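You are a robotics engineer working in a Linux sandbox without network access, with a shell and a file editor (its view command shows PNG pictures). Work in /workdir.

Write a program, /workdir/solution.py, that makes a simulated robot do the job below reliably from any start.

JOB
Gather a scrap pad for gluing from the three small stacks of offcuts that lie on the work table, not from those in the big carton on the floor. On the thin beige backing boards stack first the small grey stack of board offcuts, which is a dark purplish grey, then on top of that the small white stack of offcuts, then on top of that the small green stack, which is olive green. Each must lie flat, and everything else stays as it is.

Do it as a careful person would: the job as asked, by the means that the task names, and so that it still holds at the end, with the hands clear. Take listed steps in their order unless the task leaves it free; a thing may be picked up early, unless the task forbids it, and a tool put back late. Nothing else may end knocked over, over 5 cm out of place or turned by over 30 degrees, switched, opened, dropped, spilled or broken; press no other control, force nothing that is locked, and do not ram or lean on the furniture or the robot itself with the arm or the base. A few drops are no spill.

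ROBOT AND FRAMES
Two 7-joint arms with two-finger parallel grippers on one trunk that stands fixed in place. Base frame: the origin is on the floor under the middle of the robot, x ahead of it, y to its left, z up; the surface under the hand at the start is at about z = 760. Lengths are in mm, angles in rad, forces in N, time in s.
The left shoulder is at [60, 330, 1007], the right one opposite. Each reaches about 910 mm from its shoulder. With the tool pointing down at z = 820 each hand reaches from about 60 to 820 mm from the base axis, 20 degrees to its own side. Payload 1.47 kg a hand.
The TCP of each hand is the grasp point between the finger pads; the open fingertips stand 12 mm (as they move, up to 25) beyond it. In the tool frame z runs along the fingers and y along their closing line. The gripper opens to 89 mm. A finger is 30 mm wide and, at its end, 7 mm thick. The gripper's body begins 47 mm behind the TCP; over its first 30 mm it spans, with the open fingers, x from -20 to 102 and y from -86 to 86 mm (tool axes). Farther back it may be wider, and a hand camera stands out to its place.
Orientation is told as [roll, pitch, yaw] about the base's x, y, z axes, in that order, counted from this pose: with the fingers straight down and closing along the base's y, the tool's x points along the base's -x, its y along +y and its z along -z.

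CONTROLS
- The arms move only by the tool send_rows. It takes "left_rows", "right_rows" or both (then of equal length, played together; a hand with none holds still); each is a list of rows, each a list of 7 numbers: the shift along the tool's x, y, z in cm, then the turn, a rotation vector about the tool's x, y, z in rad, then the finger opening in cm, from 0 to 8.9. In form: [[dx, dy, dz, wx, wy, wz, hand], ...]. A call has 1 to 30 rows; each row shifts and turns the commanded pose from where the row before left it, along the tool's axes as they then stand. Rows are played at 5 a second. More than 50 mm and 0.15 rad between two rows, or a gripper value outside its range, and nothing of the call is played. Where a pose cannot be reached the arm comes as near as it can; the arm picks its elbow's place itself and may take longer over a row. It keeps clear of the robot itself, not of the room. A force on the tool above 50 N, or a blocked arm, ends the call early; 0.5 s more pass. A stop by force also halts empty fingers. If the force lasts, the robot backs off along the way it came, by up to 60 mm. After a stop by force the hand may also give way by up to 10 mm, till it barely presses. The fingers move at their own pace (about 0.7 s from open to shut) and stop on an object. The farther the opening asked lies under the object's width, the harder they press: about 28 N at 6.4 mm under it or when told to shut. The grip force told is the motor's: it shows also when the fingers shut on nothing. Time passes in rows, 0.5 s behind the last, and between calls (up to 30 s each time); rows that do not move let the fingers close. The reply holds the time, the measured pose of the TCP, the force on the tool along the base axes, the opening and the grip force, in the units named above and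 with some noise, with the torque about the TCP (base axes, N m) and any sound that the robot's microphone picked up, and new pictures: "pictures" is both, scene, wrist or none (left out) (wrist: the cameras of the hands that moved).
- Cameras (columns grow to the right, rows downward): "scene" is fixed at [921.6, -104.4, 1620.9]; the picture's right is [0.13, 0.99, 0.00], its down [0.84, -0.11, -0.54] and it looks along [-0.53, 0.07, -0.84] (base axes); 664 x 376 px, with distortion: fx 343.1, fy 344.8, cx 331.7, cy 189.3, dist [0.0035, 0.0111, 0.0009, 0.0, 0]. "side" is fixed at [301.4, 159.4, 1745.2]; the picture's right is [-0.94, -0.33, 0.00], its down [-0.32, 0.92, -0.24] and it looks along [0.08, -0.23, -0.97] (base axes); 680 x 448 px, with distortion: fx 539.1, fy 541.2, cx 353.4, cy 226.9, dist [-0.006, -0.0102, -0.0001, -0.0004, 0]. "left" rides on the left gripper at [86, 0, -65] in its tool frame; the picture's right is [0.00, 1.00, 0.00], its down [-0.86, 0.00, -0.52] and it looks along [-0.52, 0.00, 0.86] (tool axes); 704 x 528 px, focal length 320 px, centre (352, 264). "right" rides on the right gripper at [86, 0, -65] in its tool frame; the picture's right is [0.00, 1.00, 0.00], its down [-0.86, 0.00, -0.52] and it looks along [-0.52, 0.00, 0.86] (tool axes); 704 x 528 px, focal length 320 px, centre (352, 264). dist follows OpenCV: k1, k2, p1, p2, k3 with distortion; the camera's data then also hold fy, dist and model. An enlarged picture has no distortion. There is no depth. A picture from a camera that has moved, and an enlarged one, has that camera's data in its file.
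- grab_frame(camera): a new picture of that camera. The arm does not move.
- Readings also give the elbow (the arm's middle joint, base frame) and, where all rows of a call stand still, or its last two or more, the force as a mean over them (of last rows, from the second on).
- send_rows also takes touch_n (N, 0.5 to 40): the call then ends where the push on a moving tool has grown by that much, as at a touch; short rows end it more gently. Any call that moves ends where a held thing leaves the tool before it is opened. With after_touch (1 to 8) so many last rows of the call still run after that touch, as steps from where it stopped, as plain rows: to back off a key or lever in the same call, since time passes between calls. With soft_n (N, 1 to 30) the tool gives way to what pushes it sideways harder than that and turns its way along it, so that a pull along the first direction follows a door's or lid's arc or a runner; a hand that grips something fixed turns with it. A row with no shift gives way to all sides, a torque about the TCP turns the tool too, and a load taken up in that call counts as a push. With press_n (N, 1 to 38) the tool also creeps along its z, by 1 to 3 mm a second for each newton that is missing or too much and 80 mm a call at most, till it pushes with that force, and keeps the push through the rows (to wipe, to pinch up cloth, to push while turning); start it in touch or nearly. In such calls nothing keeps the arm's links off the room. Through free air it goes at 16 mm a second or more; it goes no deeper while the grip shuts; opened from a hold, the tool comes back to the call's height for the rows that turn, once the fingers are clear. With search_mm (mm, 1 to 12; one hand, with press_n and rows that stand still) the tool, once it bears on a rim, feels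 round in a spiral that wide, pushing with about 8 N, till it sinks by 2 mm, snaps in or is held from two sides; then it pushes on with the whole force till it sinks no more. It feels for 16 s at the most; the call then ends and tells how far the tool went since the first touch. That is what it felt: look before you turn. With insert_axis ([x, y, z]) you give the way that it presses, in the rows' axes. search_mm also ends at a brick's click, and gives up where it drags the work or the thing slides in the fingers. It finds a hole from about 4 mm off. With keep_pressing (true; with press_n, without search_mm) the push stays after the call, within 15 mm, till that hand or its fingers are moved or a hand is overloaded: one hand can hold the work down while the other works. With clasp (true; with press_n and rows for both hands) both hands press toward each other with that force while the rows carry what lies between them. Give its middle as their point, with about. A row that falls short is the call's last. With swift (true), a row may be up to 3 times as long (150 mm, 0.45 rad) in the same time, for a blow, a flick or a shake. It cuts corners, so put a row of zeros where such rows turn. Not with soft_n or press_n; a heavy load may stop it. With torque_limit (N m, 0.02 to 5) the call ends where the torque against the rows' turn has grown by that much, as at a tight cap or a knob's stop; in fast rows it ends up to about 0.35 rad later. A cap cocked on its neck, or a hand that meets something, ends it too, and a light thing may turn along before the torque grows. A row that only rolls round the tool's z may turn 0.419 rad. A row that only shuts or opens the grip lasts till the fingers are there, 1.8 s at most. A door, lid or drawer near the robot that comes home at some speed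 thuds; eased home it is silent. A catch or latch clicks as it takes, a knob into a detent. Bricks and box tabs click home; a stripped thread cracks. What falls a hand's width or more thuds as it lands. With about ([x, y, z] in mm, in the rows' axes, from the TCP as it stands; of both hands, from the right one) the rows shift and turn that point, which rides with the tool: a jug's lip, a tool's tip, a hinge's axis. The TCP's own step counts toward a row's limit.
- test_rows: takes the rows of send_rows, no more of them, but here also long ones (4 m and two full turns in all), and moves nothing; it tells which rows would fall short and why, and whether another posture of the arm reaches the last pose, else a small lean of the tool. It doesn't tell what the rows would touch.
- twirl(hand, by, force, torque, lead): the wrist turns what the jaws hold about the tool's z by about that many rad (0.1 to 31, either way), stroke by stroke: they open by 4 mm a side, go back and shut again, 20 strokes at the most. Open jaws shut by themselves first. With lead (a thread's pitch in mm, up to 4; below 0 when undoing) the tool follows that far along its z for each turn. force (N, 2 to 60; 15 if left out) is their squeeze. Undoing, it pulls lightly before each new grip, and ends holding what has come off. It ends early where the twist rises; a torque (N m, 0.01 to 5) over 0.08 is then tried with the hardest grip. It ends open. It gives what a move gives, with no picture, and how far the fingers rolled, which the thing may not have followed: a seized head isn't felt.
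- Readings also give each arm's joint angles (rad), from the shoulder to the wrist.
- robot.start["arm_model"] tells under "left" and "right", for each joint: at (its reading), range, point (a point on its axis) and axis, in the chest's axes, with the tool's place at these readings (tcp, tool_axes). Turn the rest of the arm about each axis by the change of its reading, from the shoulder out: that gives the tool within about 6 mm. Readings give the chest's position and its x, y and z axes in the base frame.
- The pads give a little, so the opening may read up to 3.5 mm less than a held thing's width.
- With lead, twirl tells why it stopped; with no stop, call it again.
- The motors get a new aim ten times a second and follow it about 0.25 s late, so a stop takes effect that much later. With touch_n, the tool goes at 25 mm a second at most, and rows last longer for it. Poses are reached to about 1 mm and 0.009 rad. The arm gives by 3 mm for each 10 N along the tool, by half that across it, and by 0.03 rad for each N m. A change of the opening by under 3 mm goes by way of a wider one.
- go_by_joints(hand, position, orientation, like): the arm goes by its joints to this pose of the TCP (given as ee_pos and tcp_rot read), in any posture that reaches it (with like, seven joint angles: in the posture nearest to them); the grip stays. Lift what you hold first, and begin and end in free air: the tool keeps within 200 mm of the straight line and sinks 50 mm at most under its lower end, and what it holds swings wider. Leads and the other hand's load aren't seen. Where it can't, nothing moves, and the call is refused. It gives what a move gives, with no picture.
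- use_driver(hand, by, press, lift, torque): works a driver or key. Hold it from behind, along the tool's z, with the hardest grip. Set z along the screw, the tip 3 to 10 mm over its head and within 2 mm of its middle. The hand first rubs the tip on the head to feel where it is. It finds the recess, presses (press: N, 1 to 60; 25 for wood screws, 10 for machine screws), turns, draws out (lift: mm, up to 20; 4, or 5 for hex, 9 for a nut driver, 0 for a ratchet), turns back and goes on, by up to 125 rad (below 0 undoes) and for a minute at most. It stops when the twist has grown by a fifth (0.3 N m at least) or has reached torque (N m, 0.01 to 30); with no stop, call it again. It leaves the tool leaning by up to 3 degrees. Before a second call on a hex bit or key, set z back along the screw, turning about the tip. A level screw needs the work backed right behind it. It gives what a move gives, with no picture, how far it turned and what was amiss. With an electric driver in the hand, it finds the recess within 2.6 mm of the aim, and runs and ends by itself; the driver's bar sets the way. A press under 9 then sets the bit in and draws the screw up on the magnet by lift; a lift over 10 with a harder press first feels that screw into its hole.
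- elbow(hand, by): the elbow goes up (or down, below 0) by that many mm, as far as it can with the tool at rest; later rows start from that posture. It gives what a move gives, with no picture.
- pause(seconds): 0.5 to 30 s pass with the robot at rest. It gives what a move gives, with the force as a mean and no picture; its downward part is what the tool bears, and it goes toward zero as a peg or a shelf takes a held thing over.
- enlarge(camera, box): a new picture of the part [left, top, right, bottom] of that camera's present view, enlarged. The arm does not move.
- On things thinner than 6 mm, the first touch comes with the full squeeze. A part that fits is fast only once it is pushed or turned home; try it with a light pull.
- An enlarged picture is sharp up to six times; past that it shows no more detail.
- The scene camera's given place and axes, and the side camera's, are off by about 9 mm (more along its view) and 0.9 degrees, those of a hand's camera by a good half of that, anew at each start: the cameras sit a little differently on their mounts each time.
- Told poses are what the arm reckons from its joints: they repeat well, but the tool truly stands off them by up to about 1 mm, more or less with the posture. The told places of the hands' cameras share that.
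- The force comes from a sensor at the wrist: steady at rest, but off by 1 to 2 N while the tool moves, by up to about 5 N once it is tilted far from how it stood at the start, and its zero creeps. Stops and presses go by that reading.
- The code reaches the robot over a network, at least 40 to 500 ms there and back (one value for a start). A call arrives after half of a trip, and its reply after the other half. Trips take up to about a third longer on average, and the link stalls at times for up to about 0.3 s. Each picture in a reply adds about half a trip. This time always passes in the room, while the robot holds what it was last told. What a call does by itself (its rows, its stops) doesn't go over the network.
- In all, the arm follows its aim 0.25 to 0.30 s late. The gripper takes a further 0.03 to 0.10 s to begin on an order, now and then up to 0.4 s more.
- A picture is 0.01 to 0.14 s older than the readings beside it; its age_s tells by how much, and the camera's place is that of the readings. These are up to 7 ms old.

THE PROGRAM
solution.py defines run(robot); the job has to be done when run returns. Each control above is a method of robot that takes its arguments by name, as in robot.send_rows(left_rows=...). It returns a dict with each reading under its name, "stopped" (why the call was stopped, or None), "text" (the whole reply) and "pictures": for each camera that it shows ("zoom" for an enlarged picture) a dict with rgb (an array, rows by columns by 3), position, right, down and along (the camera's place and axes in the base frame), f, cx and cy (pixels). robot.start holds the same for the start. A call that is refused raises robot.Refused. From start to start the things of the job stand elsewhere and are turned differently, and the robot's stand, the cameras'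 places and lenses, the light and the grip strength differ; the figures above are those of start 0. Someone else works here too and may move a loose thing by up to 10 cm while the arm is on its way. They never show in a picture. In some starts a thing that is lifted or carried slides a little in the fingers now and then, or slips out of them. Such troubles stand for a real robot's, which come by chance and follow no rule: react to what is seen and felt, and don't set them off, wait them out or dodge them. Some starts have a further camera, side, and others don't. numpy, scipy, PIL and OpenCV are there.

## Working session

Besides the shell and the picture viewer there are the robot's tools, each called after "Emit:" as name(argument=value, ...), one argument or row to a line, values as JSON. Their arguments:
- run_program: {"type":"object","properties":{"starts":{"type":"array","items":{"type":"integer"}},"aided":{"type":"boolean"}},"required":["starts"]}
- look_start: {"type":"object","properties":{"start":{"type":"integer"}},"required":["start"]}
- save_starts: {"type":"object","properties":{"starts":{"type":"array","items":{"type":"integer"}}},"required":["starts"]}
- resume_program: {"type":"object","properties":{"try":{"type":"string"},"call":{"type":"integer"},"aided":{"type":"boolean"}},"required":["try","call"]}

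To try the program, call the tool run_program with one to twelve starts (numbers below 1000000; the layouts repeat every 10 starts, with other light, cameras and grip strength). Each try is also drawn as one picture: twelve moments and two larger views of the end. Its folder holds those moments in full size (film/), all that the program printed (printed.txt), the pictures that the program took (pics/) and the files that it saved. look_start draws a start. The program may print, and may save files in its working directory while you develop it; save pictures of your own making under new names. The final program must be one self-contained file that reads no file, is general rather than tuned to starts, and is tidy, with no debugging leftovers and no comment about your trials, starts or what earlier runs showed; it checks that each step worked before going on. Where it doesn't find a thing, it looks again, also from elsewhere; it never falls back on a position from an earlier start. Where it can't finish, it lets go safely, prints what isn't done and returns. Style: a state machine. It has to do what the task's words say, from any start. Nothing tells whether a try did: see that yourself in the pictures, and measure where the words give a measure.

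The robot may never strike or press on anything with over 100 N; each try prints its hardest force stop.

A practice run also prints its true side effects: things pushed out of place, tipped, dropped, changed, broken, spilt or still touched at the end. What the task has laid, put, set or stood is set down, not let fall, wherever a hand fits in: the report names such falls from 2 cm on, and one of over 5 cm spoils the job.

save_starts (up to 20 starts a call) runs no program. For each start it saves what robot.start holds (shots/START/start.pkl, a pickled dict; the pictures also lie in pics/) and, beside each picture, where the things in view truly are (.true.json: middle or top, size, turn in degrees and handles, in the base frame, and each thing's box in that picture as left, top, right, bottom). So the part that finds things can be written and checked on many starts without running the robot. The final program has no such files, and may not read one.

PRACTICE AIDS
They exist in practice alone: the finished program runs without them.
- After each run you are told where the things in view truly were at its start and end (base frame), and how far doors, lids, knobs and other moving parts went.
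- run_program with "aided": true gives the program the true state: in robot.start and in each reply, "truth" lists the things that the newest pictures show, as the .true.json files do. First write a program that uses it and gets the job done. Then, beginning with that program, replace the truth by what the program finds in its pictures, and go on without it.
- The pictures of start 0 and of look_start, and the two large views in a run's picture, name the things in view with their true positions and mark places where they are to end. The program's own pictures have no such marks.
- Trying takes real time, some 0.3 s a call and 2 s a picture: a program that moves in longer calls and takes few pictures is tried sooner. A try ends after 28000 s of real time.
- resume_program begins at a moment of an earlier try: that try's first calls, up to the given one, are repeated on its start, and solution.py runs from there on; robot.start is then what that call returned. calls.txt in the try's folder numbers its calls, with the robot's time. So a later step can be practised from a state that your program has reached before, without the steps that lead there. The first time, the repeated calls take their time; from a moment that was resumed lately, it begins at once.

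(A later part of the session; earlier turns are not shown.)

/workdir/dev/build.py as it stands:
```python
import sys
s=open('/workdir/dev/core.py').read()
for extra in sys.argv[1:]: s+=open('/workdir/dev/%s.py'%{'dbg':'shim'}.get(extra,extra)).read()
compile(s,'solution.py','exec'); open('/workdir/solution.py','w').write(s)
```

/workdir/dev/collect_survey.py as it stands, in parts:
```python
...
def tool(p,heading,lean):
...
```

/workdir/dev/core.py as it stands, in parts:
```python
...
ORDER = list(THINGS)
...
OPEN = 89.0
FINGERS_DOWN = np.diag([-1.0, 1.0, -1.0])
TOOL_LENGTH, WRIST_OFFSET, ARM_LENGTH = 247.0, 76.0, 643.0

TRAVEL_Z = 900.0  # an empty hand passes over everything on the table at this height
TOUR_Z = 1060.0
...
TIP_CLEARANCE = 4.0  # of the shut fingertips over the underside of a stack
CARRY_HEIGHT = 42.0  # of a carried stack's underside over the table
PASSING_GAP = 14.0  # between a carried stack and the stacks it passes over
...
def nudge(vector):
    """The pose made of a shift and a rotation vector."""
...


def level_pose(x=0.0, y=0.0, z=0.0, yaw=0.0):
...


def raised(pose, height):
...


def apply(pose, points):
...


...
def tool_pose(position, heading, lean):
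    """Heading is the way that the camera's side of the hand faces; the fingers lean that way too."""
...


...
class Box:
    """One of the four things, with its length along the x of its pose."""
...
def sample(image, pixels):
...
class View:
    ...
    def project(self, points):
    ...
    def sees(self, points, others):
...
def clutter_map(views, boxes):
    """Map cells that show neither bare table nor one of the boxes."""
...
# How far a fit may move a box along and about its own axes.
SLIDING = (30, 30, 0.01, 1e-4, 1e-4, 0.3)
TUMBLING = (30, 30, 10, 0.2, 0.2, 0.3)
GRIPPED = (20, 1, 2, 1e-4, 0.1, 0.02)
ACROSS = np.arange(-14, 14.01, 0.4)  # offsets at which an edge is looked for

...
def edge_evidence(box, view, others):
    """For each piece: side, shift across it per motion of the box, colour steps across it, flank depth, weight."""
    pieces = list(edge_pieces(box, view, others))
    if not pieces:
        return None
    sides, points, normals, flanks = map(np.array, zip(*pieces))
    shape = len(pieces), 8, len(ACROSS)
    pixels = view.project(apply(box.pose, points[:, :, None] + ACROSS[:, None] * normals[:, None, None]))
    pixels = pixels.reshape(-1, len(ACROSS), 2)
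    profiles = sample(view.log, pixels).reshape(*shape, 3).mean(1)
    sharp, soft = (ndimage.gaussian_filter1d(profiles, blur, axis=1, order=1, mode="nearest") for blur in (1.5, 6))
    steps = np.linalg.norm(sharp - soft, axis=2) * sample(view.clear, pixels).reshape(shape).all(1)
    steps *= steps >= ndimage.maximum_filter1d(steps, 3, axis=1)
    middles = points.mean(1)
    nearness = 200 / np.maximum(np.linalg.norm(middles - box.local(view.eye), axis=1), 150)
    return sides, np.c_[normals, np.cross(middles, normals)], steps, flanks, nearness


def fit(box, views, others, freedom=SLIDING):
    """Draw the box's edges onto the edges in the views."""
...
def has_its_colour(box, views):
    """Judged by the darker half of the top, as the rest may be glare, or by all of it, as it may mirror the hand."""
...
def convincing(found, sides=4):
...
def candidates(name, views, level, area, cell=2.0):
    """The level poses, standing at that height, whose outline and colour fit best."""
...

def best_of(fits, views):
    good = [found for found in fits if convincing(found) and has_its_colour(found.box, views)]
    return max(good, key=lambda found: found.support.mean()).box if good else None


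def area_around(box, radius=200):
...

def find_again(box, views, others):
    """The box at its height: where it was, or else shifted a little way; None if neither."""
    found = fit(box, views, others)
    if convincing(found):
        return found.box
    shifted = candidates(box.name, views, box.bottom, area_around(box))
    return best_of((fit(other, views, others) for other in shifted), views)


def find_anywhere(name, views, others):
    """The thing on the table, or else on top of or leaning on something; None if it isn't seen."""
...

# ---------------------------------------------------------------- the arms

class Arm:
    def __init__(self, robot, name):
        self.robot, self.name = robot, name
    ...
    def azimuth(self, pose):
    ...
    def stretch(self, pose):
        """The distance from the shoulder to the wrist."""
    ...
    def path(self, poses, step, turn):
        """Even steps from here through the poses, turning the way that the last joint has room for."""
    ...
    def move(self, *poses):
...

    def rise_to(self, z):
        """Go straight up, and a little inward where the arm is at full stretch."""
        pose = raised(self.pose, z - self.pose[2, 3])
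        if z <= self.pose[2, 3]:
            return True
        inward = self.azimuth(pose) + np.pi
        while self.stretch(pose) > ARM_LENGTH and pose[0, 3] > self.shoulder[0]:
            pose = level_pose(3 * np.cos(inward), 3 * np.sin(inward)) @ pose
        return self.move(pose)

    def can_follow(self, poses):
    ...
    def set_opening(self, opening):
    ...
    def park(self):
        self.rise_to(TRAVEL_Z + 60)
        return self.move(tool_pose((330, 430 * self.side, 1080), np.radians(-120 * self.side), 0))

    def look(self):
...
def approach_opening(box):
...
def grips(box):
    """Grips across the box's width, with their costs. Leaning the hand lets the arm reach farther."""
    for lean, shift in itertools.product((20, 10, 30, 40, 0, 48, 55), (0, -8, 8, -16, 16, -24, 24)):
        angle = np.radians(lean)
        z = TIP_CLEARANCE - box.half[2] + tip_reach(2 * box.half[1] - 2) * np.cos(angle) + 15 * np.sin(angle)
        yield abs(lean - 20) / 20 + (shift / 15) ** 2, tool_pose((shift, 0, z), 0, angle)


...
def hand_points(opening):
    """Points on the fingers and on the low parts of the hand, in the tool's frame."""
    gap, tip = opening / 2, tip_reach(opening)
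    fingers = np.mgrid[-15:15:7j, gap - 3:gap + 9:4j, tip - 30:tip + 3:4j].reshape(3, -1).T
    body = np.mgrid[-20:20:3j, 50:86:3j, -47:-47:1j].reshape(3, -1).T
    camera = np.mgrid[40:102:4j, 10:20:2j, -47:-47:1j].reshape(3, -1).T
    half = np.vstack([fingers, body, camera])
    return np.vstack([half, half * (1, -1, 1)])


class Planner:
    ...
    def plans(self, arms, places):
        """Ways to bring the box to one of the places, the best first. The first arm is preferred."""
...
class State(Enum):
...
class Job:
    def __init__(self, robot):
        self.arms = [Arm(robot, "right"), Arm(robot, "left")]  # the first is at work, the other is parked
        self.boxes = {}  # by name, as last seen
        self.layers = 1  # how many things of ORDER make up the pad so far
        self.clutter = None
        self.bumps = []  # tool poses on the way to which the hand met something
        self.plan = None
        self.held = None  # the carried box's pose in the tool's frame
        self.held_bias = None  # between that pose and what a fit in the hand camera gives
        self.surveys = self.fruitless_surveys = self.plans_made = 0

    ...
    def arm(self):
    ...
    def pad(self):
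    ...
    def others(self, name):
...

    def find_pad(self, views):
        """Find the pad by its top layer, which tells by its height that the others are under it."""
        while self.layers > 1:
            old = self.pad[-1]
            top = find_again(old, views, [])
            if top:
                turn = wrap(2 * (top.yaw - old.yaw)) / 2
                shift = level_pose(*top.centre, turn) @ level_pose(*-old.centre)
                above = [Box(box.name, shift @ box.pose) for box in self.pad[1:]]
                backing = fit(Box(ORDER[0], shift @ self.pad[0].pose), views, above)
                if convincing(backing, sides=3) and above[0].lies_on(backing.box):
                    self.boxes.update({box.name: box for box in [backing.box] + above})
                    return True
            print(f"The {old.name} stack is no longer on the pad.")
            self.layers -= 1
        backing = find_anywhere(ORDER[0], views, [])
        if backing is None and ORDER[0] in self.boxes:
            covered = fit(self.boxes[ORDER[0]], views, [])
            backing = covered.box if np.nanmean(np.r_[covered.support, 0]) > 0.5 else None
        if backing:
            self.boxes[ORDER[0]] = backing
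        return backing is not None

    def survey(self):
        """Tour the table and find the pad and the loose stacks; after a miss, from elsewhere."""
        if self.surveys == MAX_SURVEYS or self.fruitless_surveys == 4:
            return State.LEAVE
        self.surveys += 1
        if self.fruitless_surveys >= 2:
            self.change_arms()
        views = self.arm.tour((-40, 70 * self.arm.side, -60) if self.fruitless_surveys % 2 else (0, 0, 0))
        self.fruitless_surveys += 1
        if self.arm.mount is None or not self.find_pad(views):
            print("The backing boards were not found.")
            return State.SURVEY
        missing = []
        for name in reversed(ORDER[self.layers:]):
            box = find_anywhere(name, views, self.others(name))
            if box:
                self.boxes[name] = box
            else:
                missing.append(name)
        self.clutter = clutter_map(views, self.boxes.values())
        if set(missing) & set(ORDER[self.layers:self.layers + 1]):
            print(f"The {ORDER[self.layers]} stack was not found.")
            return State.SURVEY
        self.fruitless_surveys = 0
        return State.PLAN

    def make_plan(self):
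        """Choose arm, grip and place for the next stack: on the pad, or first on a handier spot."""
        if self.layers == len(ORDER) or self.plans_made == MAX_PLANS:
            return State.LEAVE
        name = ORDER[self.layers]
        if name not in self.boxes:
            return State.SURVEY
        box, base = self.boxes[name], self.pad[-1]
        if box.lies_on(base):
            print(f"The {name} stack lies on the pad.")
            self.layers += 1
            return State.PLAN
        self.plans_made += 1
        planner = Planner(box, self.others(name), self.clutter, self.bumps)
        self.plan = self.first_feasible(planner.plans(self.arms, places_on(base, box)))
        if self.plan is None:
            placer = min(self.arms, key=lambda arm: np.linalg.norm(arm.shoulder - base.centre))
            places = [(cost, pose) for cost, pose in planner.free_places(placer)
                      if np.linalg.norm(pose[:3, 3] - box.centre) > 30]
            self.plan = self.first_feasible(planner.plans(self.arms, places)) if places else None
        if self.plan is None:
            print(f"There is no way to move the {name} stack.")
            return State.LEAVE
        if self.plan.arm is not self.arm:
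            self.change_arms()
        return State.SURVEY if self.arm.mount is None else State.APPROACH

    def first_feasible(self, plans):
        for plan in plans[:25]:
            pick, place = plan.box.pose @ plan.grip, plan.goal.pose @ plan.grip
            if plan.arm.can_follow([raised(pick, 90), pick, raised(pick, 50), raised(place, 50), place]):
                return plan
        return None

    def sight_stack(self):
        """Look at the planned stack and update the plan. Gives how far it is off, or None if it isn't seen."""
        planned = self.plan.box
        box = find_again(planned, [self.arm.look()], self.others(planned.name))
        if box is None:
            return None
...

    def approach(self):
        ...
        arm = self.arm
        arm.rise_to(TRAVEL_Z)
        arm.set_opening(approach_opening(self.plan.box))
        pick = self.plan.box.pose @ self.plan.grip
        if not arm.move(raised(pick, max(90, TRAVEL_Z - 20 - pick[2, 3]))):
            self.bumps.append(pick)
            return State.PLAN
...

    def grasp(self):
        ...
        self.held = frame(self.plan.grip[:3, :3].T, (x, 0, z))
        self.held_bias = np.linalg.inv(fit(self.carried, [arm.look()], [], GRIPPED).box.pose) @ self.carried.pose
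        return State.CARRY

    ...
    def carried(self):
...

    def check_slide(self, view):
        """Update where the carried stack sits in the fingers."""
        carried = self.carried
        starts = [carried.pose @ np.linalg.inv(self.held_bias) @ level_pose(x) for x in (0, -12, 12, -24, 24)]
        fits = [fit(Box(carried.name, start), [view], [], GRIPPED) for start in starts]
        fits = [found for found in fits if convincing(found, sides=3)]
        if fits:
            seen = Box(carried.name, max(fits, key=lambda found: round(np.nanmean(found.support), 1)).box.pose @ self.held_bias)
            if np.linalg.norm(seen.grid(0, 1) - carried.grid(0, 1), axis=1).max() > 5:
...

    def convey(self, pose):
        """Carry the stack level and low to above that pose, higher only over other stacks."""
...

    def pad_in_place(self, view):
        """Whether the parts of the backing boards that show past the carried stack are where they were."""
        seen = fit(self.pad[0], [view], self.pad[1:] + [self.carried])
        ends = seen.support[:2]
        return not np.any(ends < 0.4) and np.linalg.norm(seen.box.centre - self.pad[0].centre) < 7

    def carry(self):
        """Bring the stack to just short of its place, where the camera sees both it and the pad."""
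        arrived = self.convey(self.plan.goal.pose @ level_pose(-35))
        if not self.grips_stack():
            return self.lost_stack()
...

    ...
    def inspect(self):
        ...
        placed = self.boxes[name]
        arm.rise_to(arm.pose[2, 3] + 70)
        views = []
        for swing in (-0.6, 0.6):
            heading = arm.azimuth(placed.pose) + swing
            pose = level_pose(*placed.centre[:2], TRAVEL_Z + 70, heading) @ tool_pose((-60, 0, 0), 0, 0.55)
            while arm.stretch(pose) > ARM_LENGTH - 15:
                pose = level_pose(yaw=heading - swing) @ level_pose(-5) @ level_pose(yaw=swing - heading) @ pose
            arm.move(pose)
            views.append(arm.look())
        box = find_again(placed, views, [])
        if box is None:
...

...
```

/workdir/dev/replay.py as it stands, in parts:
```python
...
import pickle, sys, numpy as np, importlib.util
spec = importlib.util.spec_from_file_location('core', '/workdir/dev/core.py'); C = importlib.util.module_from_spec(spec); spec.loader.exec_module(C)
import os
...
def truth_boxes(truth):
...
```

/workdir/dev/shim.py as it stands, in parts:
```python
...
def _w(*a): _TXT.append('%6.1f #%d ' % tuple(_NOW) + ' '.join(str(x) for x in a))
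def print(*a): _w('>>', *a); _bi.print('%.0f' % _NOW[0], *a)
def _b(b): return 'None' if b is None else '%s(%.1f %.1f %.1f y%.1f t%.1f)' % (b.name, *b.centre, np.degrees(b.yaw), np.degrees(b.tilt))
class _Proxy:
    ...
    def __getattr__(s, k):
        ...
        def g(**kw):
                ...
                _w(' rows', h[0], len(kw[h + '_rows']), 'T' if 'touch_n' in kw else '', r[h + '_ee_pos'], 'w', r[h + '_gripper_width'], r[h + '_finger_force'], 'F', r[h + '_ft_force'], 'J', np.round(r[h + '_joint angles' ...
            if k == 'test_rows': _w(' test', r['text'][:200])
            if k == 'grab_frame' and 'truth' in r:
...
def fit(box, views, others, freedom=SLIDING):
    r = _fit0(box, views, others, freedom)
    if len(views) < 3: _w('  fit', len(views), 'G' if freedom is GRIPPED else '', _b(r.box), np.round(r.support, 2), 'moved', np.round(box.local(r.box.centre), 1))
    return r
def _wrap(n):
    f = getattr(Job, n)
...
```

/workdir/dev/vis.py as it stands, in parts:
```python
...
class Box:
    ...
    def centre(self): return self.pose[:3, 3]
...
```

```bash
cd /workdir; python3 - <<'EOF'
s=open('dev/core.py').read()
def rep(a,b,n=1):
    global s
    assert s.count(a)>=1, a
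    assert n==0 or s.count(a)==n, (s.count(a),a)
    s=s.replace(a,b)
rep('CARRY_HEIGHT = 42.0','CARRY_HEIGHT = 46.0')
rep('TRAVEL_Z = 900.0  # an empty hand passes over everything on the table at this height','TRAVEL_Z = 970.0  # an empty hand passes well over everything on the table at this height')
# occluders
rep('''    pixels = view.project(apply(box.pose, points[:, :, None] + ACROSS[:, None] * normals[:, None, None]))
    pixels = pixels.reshape(-1, len(ACROSS), 2)
    profiles = sample(view.log, pixels).reshape(*shape, 3).mean(1)
''','''    probes = apply(box.pose, points[:, :, None] + ACROSS[:, None] * normals[:, None, None])
    profiles = sample(view.log, view.project(probes).reshape(-1, len(ACROSS), 2)).reshape(*shape, 3).mean(1)
    seen = view.sees(probes[:, [0, -1]].reshape(-1, 3), others).reshape(len(pieces), 2, -1).all(1)
''')
rep("np.linalg.norm(sharp - soft, axis=2) * sample(view.clear, pixels).reshape(shape).all(1)","np.linalg.norm(sharp - soft, axis=2) * seen")
rep('GRIPPED = (20, 1, 2, 1e-4, 0.1, 0.02)\n','')
rep('''def best_of(fits, views):
    good = [found for found in fits if convincing(found) and has_its_colour(found.box, views)]
    return max(good, key=lambda found: found.support.mean()).box if good else None
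''','''def best_of(fits, views, sides=4):
    good = [found for found in fits if convincing(found, sides) and has_its_colour(found.box, views)]
    return max(good, key=lambda found: np.nan_to_num(found.support, nan=0.7).mean()).box if good else None
''')
rep('''def find_again(box, views, others):''','''def find_again(box, views, others, sides=4):''')
rep('''    if convincing(found):
        return found.box
    shifted = candidates(box.name, views, box.bottom, area_around(box))
    return best_of((fit(other, views, others) for other in shifted), views)
''','''    if convincing(found, sides):
        return found.box
    shifted = candidates(box.name, views, box.bottom, area_around(box))
    return best_of((fit(other, views, others) for other in shifted), views, sides)
''')
rep('''

# ---------------------------------------------------------------- the arms
''','''

def grain(view):
    """The fine speckle in the view, with even contrast."""
    grey = view.log.mean(-1).astype(np.float32)
    speckle = cv2.GaussianBlur(grey, (0, 0), 1.0) - cv2.GaussianBlur(grey, (0, 0), 2.5)
    return speckle / np.sqrt(cv2.GaussianBlur(speckle ** 2, (0, 0), 3.0) + 1e-6) * view.clear


def top_face(box, view, image, overrun=0.0, cell=0.5):
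    """The part of the image that shows the box's top, with rows along its length."""
    x, y = box.half[:2] - 2 + (overrun, 0)
    matrix = view.projection @ box.pose @ np.array([[0, cell, -x], [cell, 0, -y], [0, 0, box.half[2]], [0, 0, 1]])
    size = round(2 * y / cell), round(2 * x / cell)
    return cv2.warpPerspective(image, matrix, size, flags=cv2.INTER_LINEAR | cv2.WARP_INVERSE_MAP)


def slide_of(box, view, pattern, reach=25.0):
    """How a gripped box has slid and tipped between the fingers, told by the grain of its top."""
    image, best, slide = grain(view), 0.15, np.eye(4)
    for sink, pitch in itertools.product(np.arange(-16, 6), np.radians(np.arange(-20, 21, 2))):
        motion = nudge([0, 0, sink, 0, pitch, 0])
        face = top_face(Box(box.name, box.pose @ motion), view, image, reach)
        scores = cv2.matchTemplate(face, pattern, cv2.TM_CCORR_NORMED)[:, 0]
        if scores.max() > best:
            best, slide = scores.max(), motion @ level_pose(np.linspace(-reach, reach, len(scores))[scores.argmax()])
    return slide


# ---------------------------------------------------------------- the arms
''')
rep('''    def rise_to(self, z):
        """Go straight up, and a little inward where the arm is at full stretch."""
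        pose = raised(self.pose, z - self.pose[2, 3])
        if z <= self.pose[2, 3]:
            return True
        inward = self.azimuth(pose) + np.pi
        while self.stretch(pose) > ARM_LENGTH and pose[0, 3] > self.shoulder[0]:
            pose = level_pose(3 * np.cos(inward), 3 * np.sin(inward)) @ pose
        return self.move(pose)
''','''    def above(self, pose, z):
        """The pose at that height, drawn inward where the arm would not reach it."""
        pose = raised(pose, z - pose[2, 3])
        inward = self.azimuth(pose) + np.pi
        while self.stretch(pose) > ARM_LENGTH - 5 and pose[0, 3] > self.shoulder[0]:
            pose = level_pose(3 * np.cos(inward), 3 * np.sin(inward)) @ pose
        return pose

    def rise_to(self, z):
        """Go straight up: out from beside a stack first, then on to that height."""
        if self.pose[2, 3] < z - 5:
            self.move(self.above(self.pose, min(z, self.pose[2, 3] + 35)), self.above(self.pose, z))

    def straighten(self):
        """Go to a pose high before the shoulder, with the elbow up and every joint far from its ends."""
        self.rise_to(TRAVEL_Z)
        heading = -0.5 * self.side
        pose = level_pose(*self.shoulder, heading) @ tool_pose((520, 0, 0), 0, 0)
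        if np.abs(self.pose - pose).max() > 0.5:
            angles = Rotation.from_matrix(pose[:3, :3] @ FINGERS_DOWN).as_euler("xyz")
            self.readings = self.robot.go_by_joints(hand=self.name, position=pose[:3, 3].tolist(),
                                                    orientation=angles.tolist(), like=[0.5, 0.3, 0, 1.6, 0, 1.3, 0])
''')
rep('''        self.rise_to(TRAVEL_Z + 60)
        return self.move(''','''        self.rise_to(TRAVEL_Z)
        self.move(''')
rep('''        self.rise_to(TRAVEL_Z + 60)
        self.set_opening(OPEN)
''','''        self.straighten()
        self.set_opening(OPEN)
''')
rep('''        yield abs(lean - 20) / 20''','''        z += 16 * abs(box.pose[2, 1])  # on a stack that leans sideways, one finger is the lower
        yield abs(lean - 20) / 20''')
rep('''    half = np.vstack([fingers, body, camera])''','''    wrist = np.mgrid[-45:-45:1j, 20:20:1j, -200:-100:3j].reshape(3, -1).T
    half = np.vstack([fingers, body, camera, wrist])''')
rep('''        self.held_bias = None  # between that pose and what a fit in the hand camera gives
''','''        self.pattern = None  # the grain of its top
''')
rep('''    def first_feasible(self, plans):
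        for plan in plans[:25]:
            pick, place = plan.box.pose @ plan.grip, plan.goal.pose @ plan.grip
            if plan.arm.can_follow([raised(pick, 90), pick, raised(pick, 50), raised(place, 50), place]):
                return plan
        return None
''','''    def first_feasible(self, plans):
        for plan in plans[:25]:
            pick, place = plan.box.pose @ plan.grip, plan.goal.pose @ plan.grip
            way = [plan.arm.above(pick, TRAVEL_Z), pick, raised(pick, 50), raised(place, 50), place]
            if plan.arm.can_follow(way):
                return plan
        return None
''')
rep('''        self.plans_made += 1
''','''        self.plans_made += 1
        self.arm.straighten()
''')
rep("box = find_again(planned, [self.arm.look()], self.others(planned.name))","box = find_again(planned, [self.arm.look()], self.others(planned.name), sides=3)")
rep('''        arm.rise_to(TRAVEL_Z)
        arm.set_opening(approach_opening(self.plan.box))
        pick = self.plan.box.pose @ self.plan.grip
        if not arm.move(raised(pick, max(90, TRAVEL_Z - 20 - pick[2, 3]))):
''','''        arm.straighten()
        arm.set_opening(approach_opening(self.plan.box))
        pick = self.plan.box.pose @ self.plan.grip
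        if not arm.move(arm.above(pick, TRAVEL_Z), arm.above(pick, pick[2, 3] + 90)):
''')
rep('''        self.held_bias = np.linalg.inv(fit(self.carried, [arm.look()], [], GRIPPED).box.pose) @ self.carried.pose
''','''        view = arm.look()
        self.pattern = top_face(self.carried, view, grain(view))
''')
a=s.index('    def check_slide'); b=s.index('    def convey')
s=s[:a]+'''    def check_slide(self, view):
        """Update where the carried stack sits in the fingers."""
        slide = slide_of(self.carried, view, self.pattern)
        if np.linalg.norm(slide[:3, 3]) > 2.5 or abs(slide[0, 2]) > 0.05:
            print(f"The {self.plan.box.name} stack slid in the fingers.")
        self.held = self.held @ slide

'''+s[b:]
a=s.index('    def pad_in_place'); b=s.index('    def carry')
s=s[:a]+'''    def pad_in_place(self, view):
        """Whether the pad's lowest and top layer, as far as they show past the carried stack, are where they were."""
        for level in {0, self.layers - 1}:
            layer = self.pad[level]
            seen = fit(layer, [view], self.pad[level + 1:] + [self.carried])
            if np.any(seen.support < 0.3) or np.linalg.norm(seen.box.centre - layer.centre) > 7:
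                return False
        return True

'''+s[b:]
rep('''        arm.rise_to(arm.pose[2, 3] + 70)
        views = []
        for swing in (-0.6, 0.6):
            heading = arm.azimuth(placed.pose) + swing
            pose = level_pose(*placed.centre[:2], TRAVEL_Z + 70, heading) @ tool_pose((-60, 0, 0), 0, 0.55)
            while arm.stretch(pose) > ARM_LENGTH - 15:
                pose = level_pose(yaw=heading - swing) @ level_pose(-5) @ level_pose(yaw=swing - heading) @ pose
            arm.move(pose)
            views.append(arm.look())
''','''        arm.rise_to(arm.pose[2, 3] + 80)
        views = []
        for swing in (-0.6, 0.6):
            pose = level_pose(*placed.centre, arm.azimuth(placed.pose) + swing) @ tool_pose((-60, 0, 0), 0, 0.55)
            arm.move(arm.above(pose, TRAVEL_Z))
            views.append(arm.look())
''')
# survey: loose stacks first, as they may hide parts of the pad
rep('''    def find_pad(self, views):
        """Find the pad by its top layer, which tells by its height that the others are under it."""
        while self.layers > 1:
            old = self.pad[-1]
            top = find_again(old, views, [])
''','''    def find_loose(self, name, views):
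        box = find_anywhere(name, views, self.others(name))
        if box:
            self.boxes[name] = box
        return box

    def find_pad(self, views, loose):
        """Find the pad by its top layer, which tells by its height that the others are under it."""
        while self.layers > 1:
            old = self.pad[-1]
            top = find_again(old, views, loose, sides=3)
''')
rep("self.pad[0].pose), views, above)","self.pad[0].pose), views, above + loose)")
rep('''            self.layers -= 1
        backing = find_anywhere(ORDER[0], views, [])
        if backing is None and ORDER[0] in self.boxes:
            covered = fit(self.boxes[ORDER[0]], views, [])
            backing = covered.box if np.nanmean(np.r_[covered.support, 0]) > 0.5 else None
        if backing:
''','''            self.layers -= 1
            loose += filter(None, [self.find_loose(old.name, views)])
        if ORDER[0] in self.boxes:
            backing = find_again(self.pad[0], views, loose, sides=3)
        else:
            backing = find_anywhere(ORDER[0], views, [])
        if backing:
''')
a=s.index('        if self.arm.mount is None or not self.find_pad(views):'); b=s.index('        self.fruitless_surveys = 0\n        return State.PLAN')
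s=s[:a]+'''        if self.arm.mount is None:
            print("The hand camera could not be calibrated.")
            return State.SURVEY
        loose = list(filter(None, (self.find_loose(name, views) for name in reversed(ORDER[self.layers:]))))
        if not self.find_pad(views, loose):
            print("The backing boards were not found.")
            return State.SURVEY
        if self.layers < len(ORDER) and ORDER[self.layers] not in (box.name for box in loose):
            print(f"The {ORDER[self.layers]} stack was not found.")
            return State.SURVEY
        self.clutter = clutter_map(views, self.boxes.values())
'''+s[b:]
open('dev/core.py','w').write(s)
t=open('dev/shim.py').read()
t=t.replace("'G' if freedom is GRIPPED else '', ","")
t=t.replace("def _wrap(n):","""_slide0 = slide_of
def slide_of(box, view, pattern):
    r = _slide0(box, view, pattern); _w('  slide', np.round(r[:3, 3], 1), 'pitch %.0f' % np.degrees(r[0, 2]), _b(Box(box.name, box.pose @ r))); return r
def _wrap(n):""")
t=t.replace("            if k == 'test_rows'","            if k == 'go_by_joints': _w(' joints', r[kw['hand'] + '_ee_pos'], np.round(r[kw['hand'] + '_joint angles'], 1).tolist(), r['stopped'] or '')\n            if k == 'test_rows'")
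open('dev/shim.py','w').write(t)
EOF
python3 dev/build.py dbg
python3 - <<'EOF'
import sys; sys.path.insert(0,'/workdir/dev')
from replay import *
# pad check on the recorded views
for run in ('005_start30','005_start31','005_start32'):
    V=views(run)
    for i,v in V.items():
        if v.opening>82 or v.opening<60 or i>280: continue
        B=truth_boxes(v.truth)
        if 'backing' not in B or np.linalg.norm(B['backing'].centre[:2]-v.tool[:2,3])>90: continue
        L=sorted([b for b in B.values() if np.linalg.norm(b.centre[:2]-B['backing'].centre[:2])<60],key=lambda b:b.centre[2]+C.ORDER.index(b.name)*100)
        out=[]
        for k in sorted({0,len(L)-2}):
            f=C.fit(L[k],[v],L[k+1:]); out.append((L[k].name,f.support.round(2).tolist(),round(float(np.linalg.norm(f.box.centre-L[k].centre)),1)))
        print(run[-2:],i,out)
EOF
```

```text
30 83 [('backing', [nan, 0.99, 1.0, 1.0], 0.1)]
30 85 [('backing', [nan, 1.0, nan, nan], 0.2)]
30 88 [('backing', [nan, 1.0, 1.0, 1.0], 0.7)]
30 108 [('backing', [nan, 1.0, 1.0, 1.0], 0.7), ('grey', [nan, 1.0, 1.0, 1.0], 0.9)]
30 110 [('backing', [nan, 1.0, 1.0, 1.0], 0.4), ('grey', [nan, 1.0, nan, nan], 5.6)]
30 113 [('backing', [nan, 1.0, 1.0, 1.0], 0.3), ('grey', [nan, 1.0, nan, nan], 7.2)]
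30 135 [('backing', [nan, 1.0, 1.0, 1.0], 0.2), ('white', [1.0, nan, 1.0, 1.0], 1.8)]
30 137 [('backing', [nan, 1.0, 1.0, 1.0], 0.7), ('white', [1.0, nan, nan, nan], 4.4)]
30 140 [('backing', [nan, 1.0, 1.0, 1.0], 0.2), ('white', [1.0, nan, nan, nan], 5.3)]
31 28 [('backing', [nan, 1.0, 1.0, 1.0], 1.3)]
31 30 [('backing', [nan, 1.0, nan, nan], 0.2)]
31 33 [('backing', [nan, 1.0, 1.0, 1.0], 1.7)]
31 53 [('backing', [nan, 1.0, 1.0, 1.0], 2.2), ('grey', [1.0, nan, 1.0, 1.0], 1.4)]
31 55 [('backing', [nan, 1.0, 1.0, 1.0], 1.7), ('grey', [1.0, nan, nan, nan], 3.8)]
31 58 [('backing', [nan, 1.0, 1.0, 1.0], 1.4), ('grey', [1.0, nan, nan, nan], 5.7)]
31 86 [('backing', [nan, 1.0, nan, nan], 0.2), ('white', [1.0, nan, 1.0, 1.0], 1.8)]
31 88 [('backing', [nan, 1.0, 1.0, 1.0], 0.9), ('white', [1.0, nan, nan, nan], 1.4)]
31 91 [('backing', [nan, 1.0, 1.0, 1.0], 0.9), ('white', [1.0, nan, nan, nan], 2.5)]
32 91 [('backing', [1.0, nan, nan, nan], 1.3)]
32 93 [('backing', [nan, nan, nan, nan], 0.0)]
32 96 [('backing', [0.86, nan, nan, 1.0], 3.0)]
32 202 [('backing', [0.91, nan, 1.0, 1.0], 1.5), ('grey', [nan, 1.0, 1.0, 1.0], 2.2)]
32 238 [('backing', [0.9, nan, 1.0, 1.0], 2.0), ('grey', [nan, 1.0, 1.0, 1.0], 1.1)]
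32 273 [('backing', [0.91, nan, 1.0, 1.0], 1.5), ('grey', [nan, 1.0, nan, nan], 0.9)]
```

```bash
cd /workdir; python3 - <<'EOF'
s=open('dev/core.py').read()
s=s.replace("SLIDING = (30, 30, 0.01, 1e-4, 1e-4, 0.3)\n","STAYING = (5, 5, 0.01, 1e-4, 1e-4, 0.005)\nSLIDING = (30, 30, 0.01, 1e-4, 1e-4, 0.3)\n")
s=s.replace("seen = fit(layer, [view], self.pad[level + 1:] + [self.carried])","seen = fit(layer, [view], self.pad[level + 1:] + [self.carried], STAYING)")
open('dev/core.py','w').write(s)
EOF
python3 dev/build.py dbg
python3 - <<'EOF'
import sys; sys.path.insert(0,'/workdir/dev')
from replay import *
rng=np.random.default_rng(0)
worst=[];det=[]
for run in ('005_start30','005_start31','005_start32'):
    V=views(run)
    for i,v in V.items():
        if v.opening>82 or v.opening<60 or i>280: continue
        B=truth_boxes(v.truth)
        if 'backing' not in B or np.linalg.norm(B['backing'].centre[:2]-v.tool[:2,3])>90: continue
        L=sorted([b for b in B.values() if np.linalg.norm(b.centre[:2]-B['backing'].centre[:2])<60],key=lambda b:b.centre[2]+C.ORDER.index(b.name)*100)
        def check(L):
            m=0;sup=1
            for k in sorted({0,len(L)-2}):
                f=C.fit(L[k],[v],L[k+1:],C.STAYING); m=max(m,np.linalg.norm(f.box.centre-L[k].centre)); sup=min(sup,np.nanmin(np.r_[f.support,1]))
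            return round(m,1),round(sup,2)
        worst.append(check(L))
        d=[]
        for a in np.arange(8)*np.pi/4:
            r=rng.uniform(25,60); sh=C.level_pose(r*np.cos(a),r*np.sin(a))
            m,sup=check([C.Box(b.name,sh@b.pose) for b in L[:-1]]+L[-1:]); d.append(m>7 or sup<0.3)
        det.append(int(sum(d)))
print([(float(a),float(b)) for a,b in worst]); print(det)
EOF
```

```text
[(0.8, 1.0), (0.3, 1.0), (0.4, 1.0), (1.1, 1.0), (5.7, 1.0), (6.8, 1.0), (1.6, 1.0), (3.7, 1.0), (5.3, 1.0), (1.2, 1.0), (0.2, 1.0), (0.5, 1.0), (1.5, 1.0), (5.7, 1.0), (5.7, 1.0), (1.5, 1.0), (3.0, 1.0), (2.4, 1.0), (1.3, 1.0), (0.0, 1.0), (2.4, 0.86), (1.8, 0.9), (8.3, 0.93), (1.1, 0.91)]
[6, 5, 7, 8, 6, 6, 8, 8, 7, 7, 6, 5, 7, 8, 7, 7, 7, 8, 7, 6, 8, 7, 8, 7]
```

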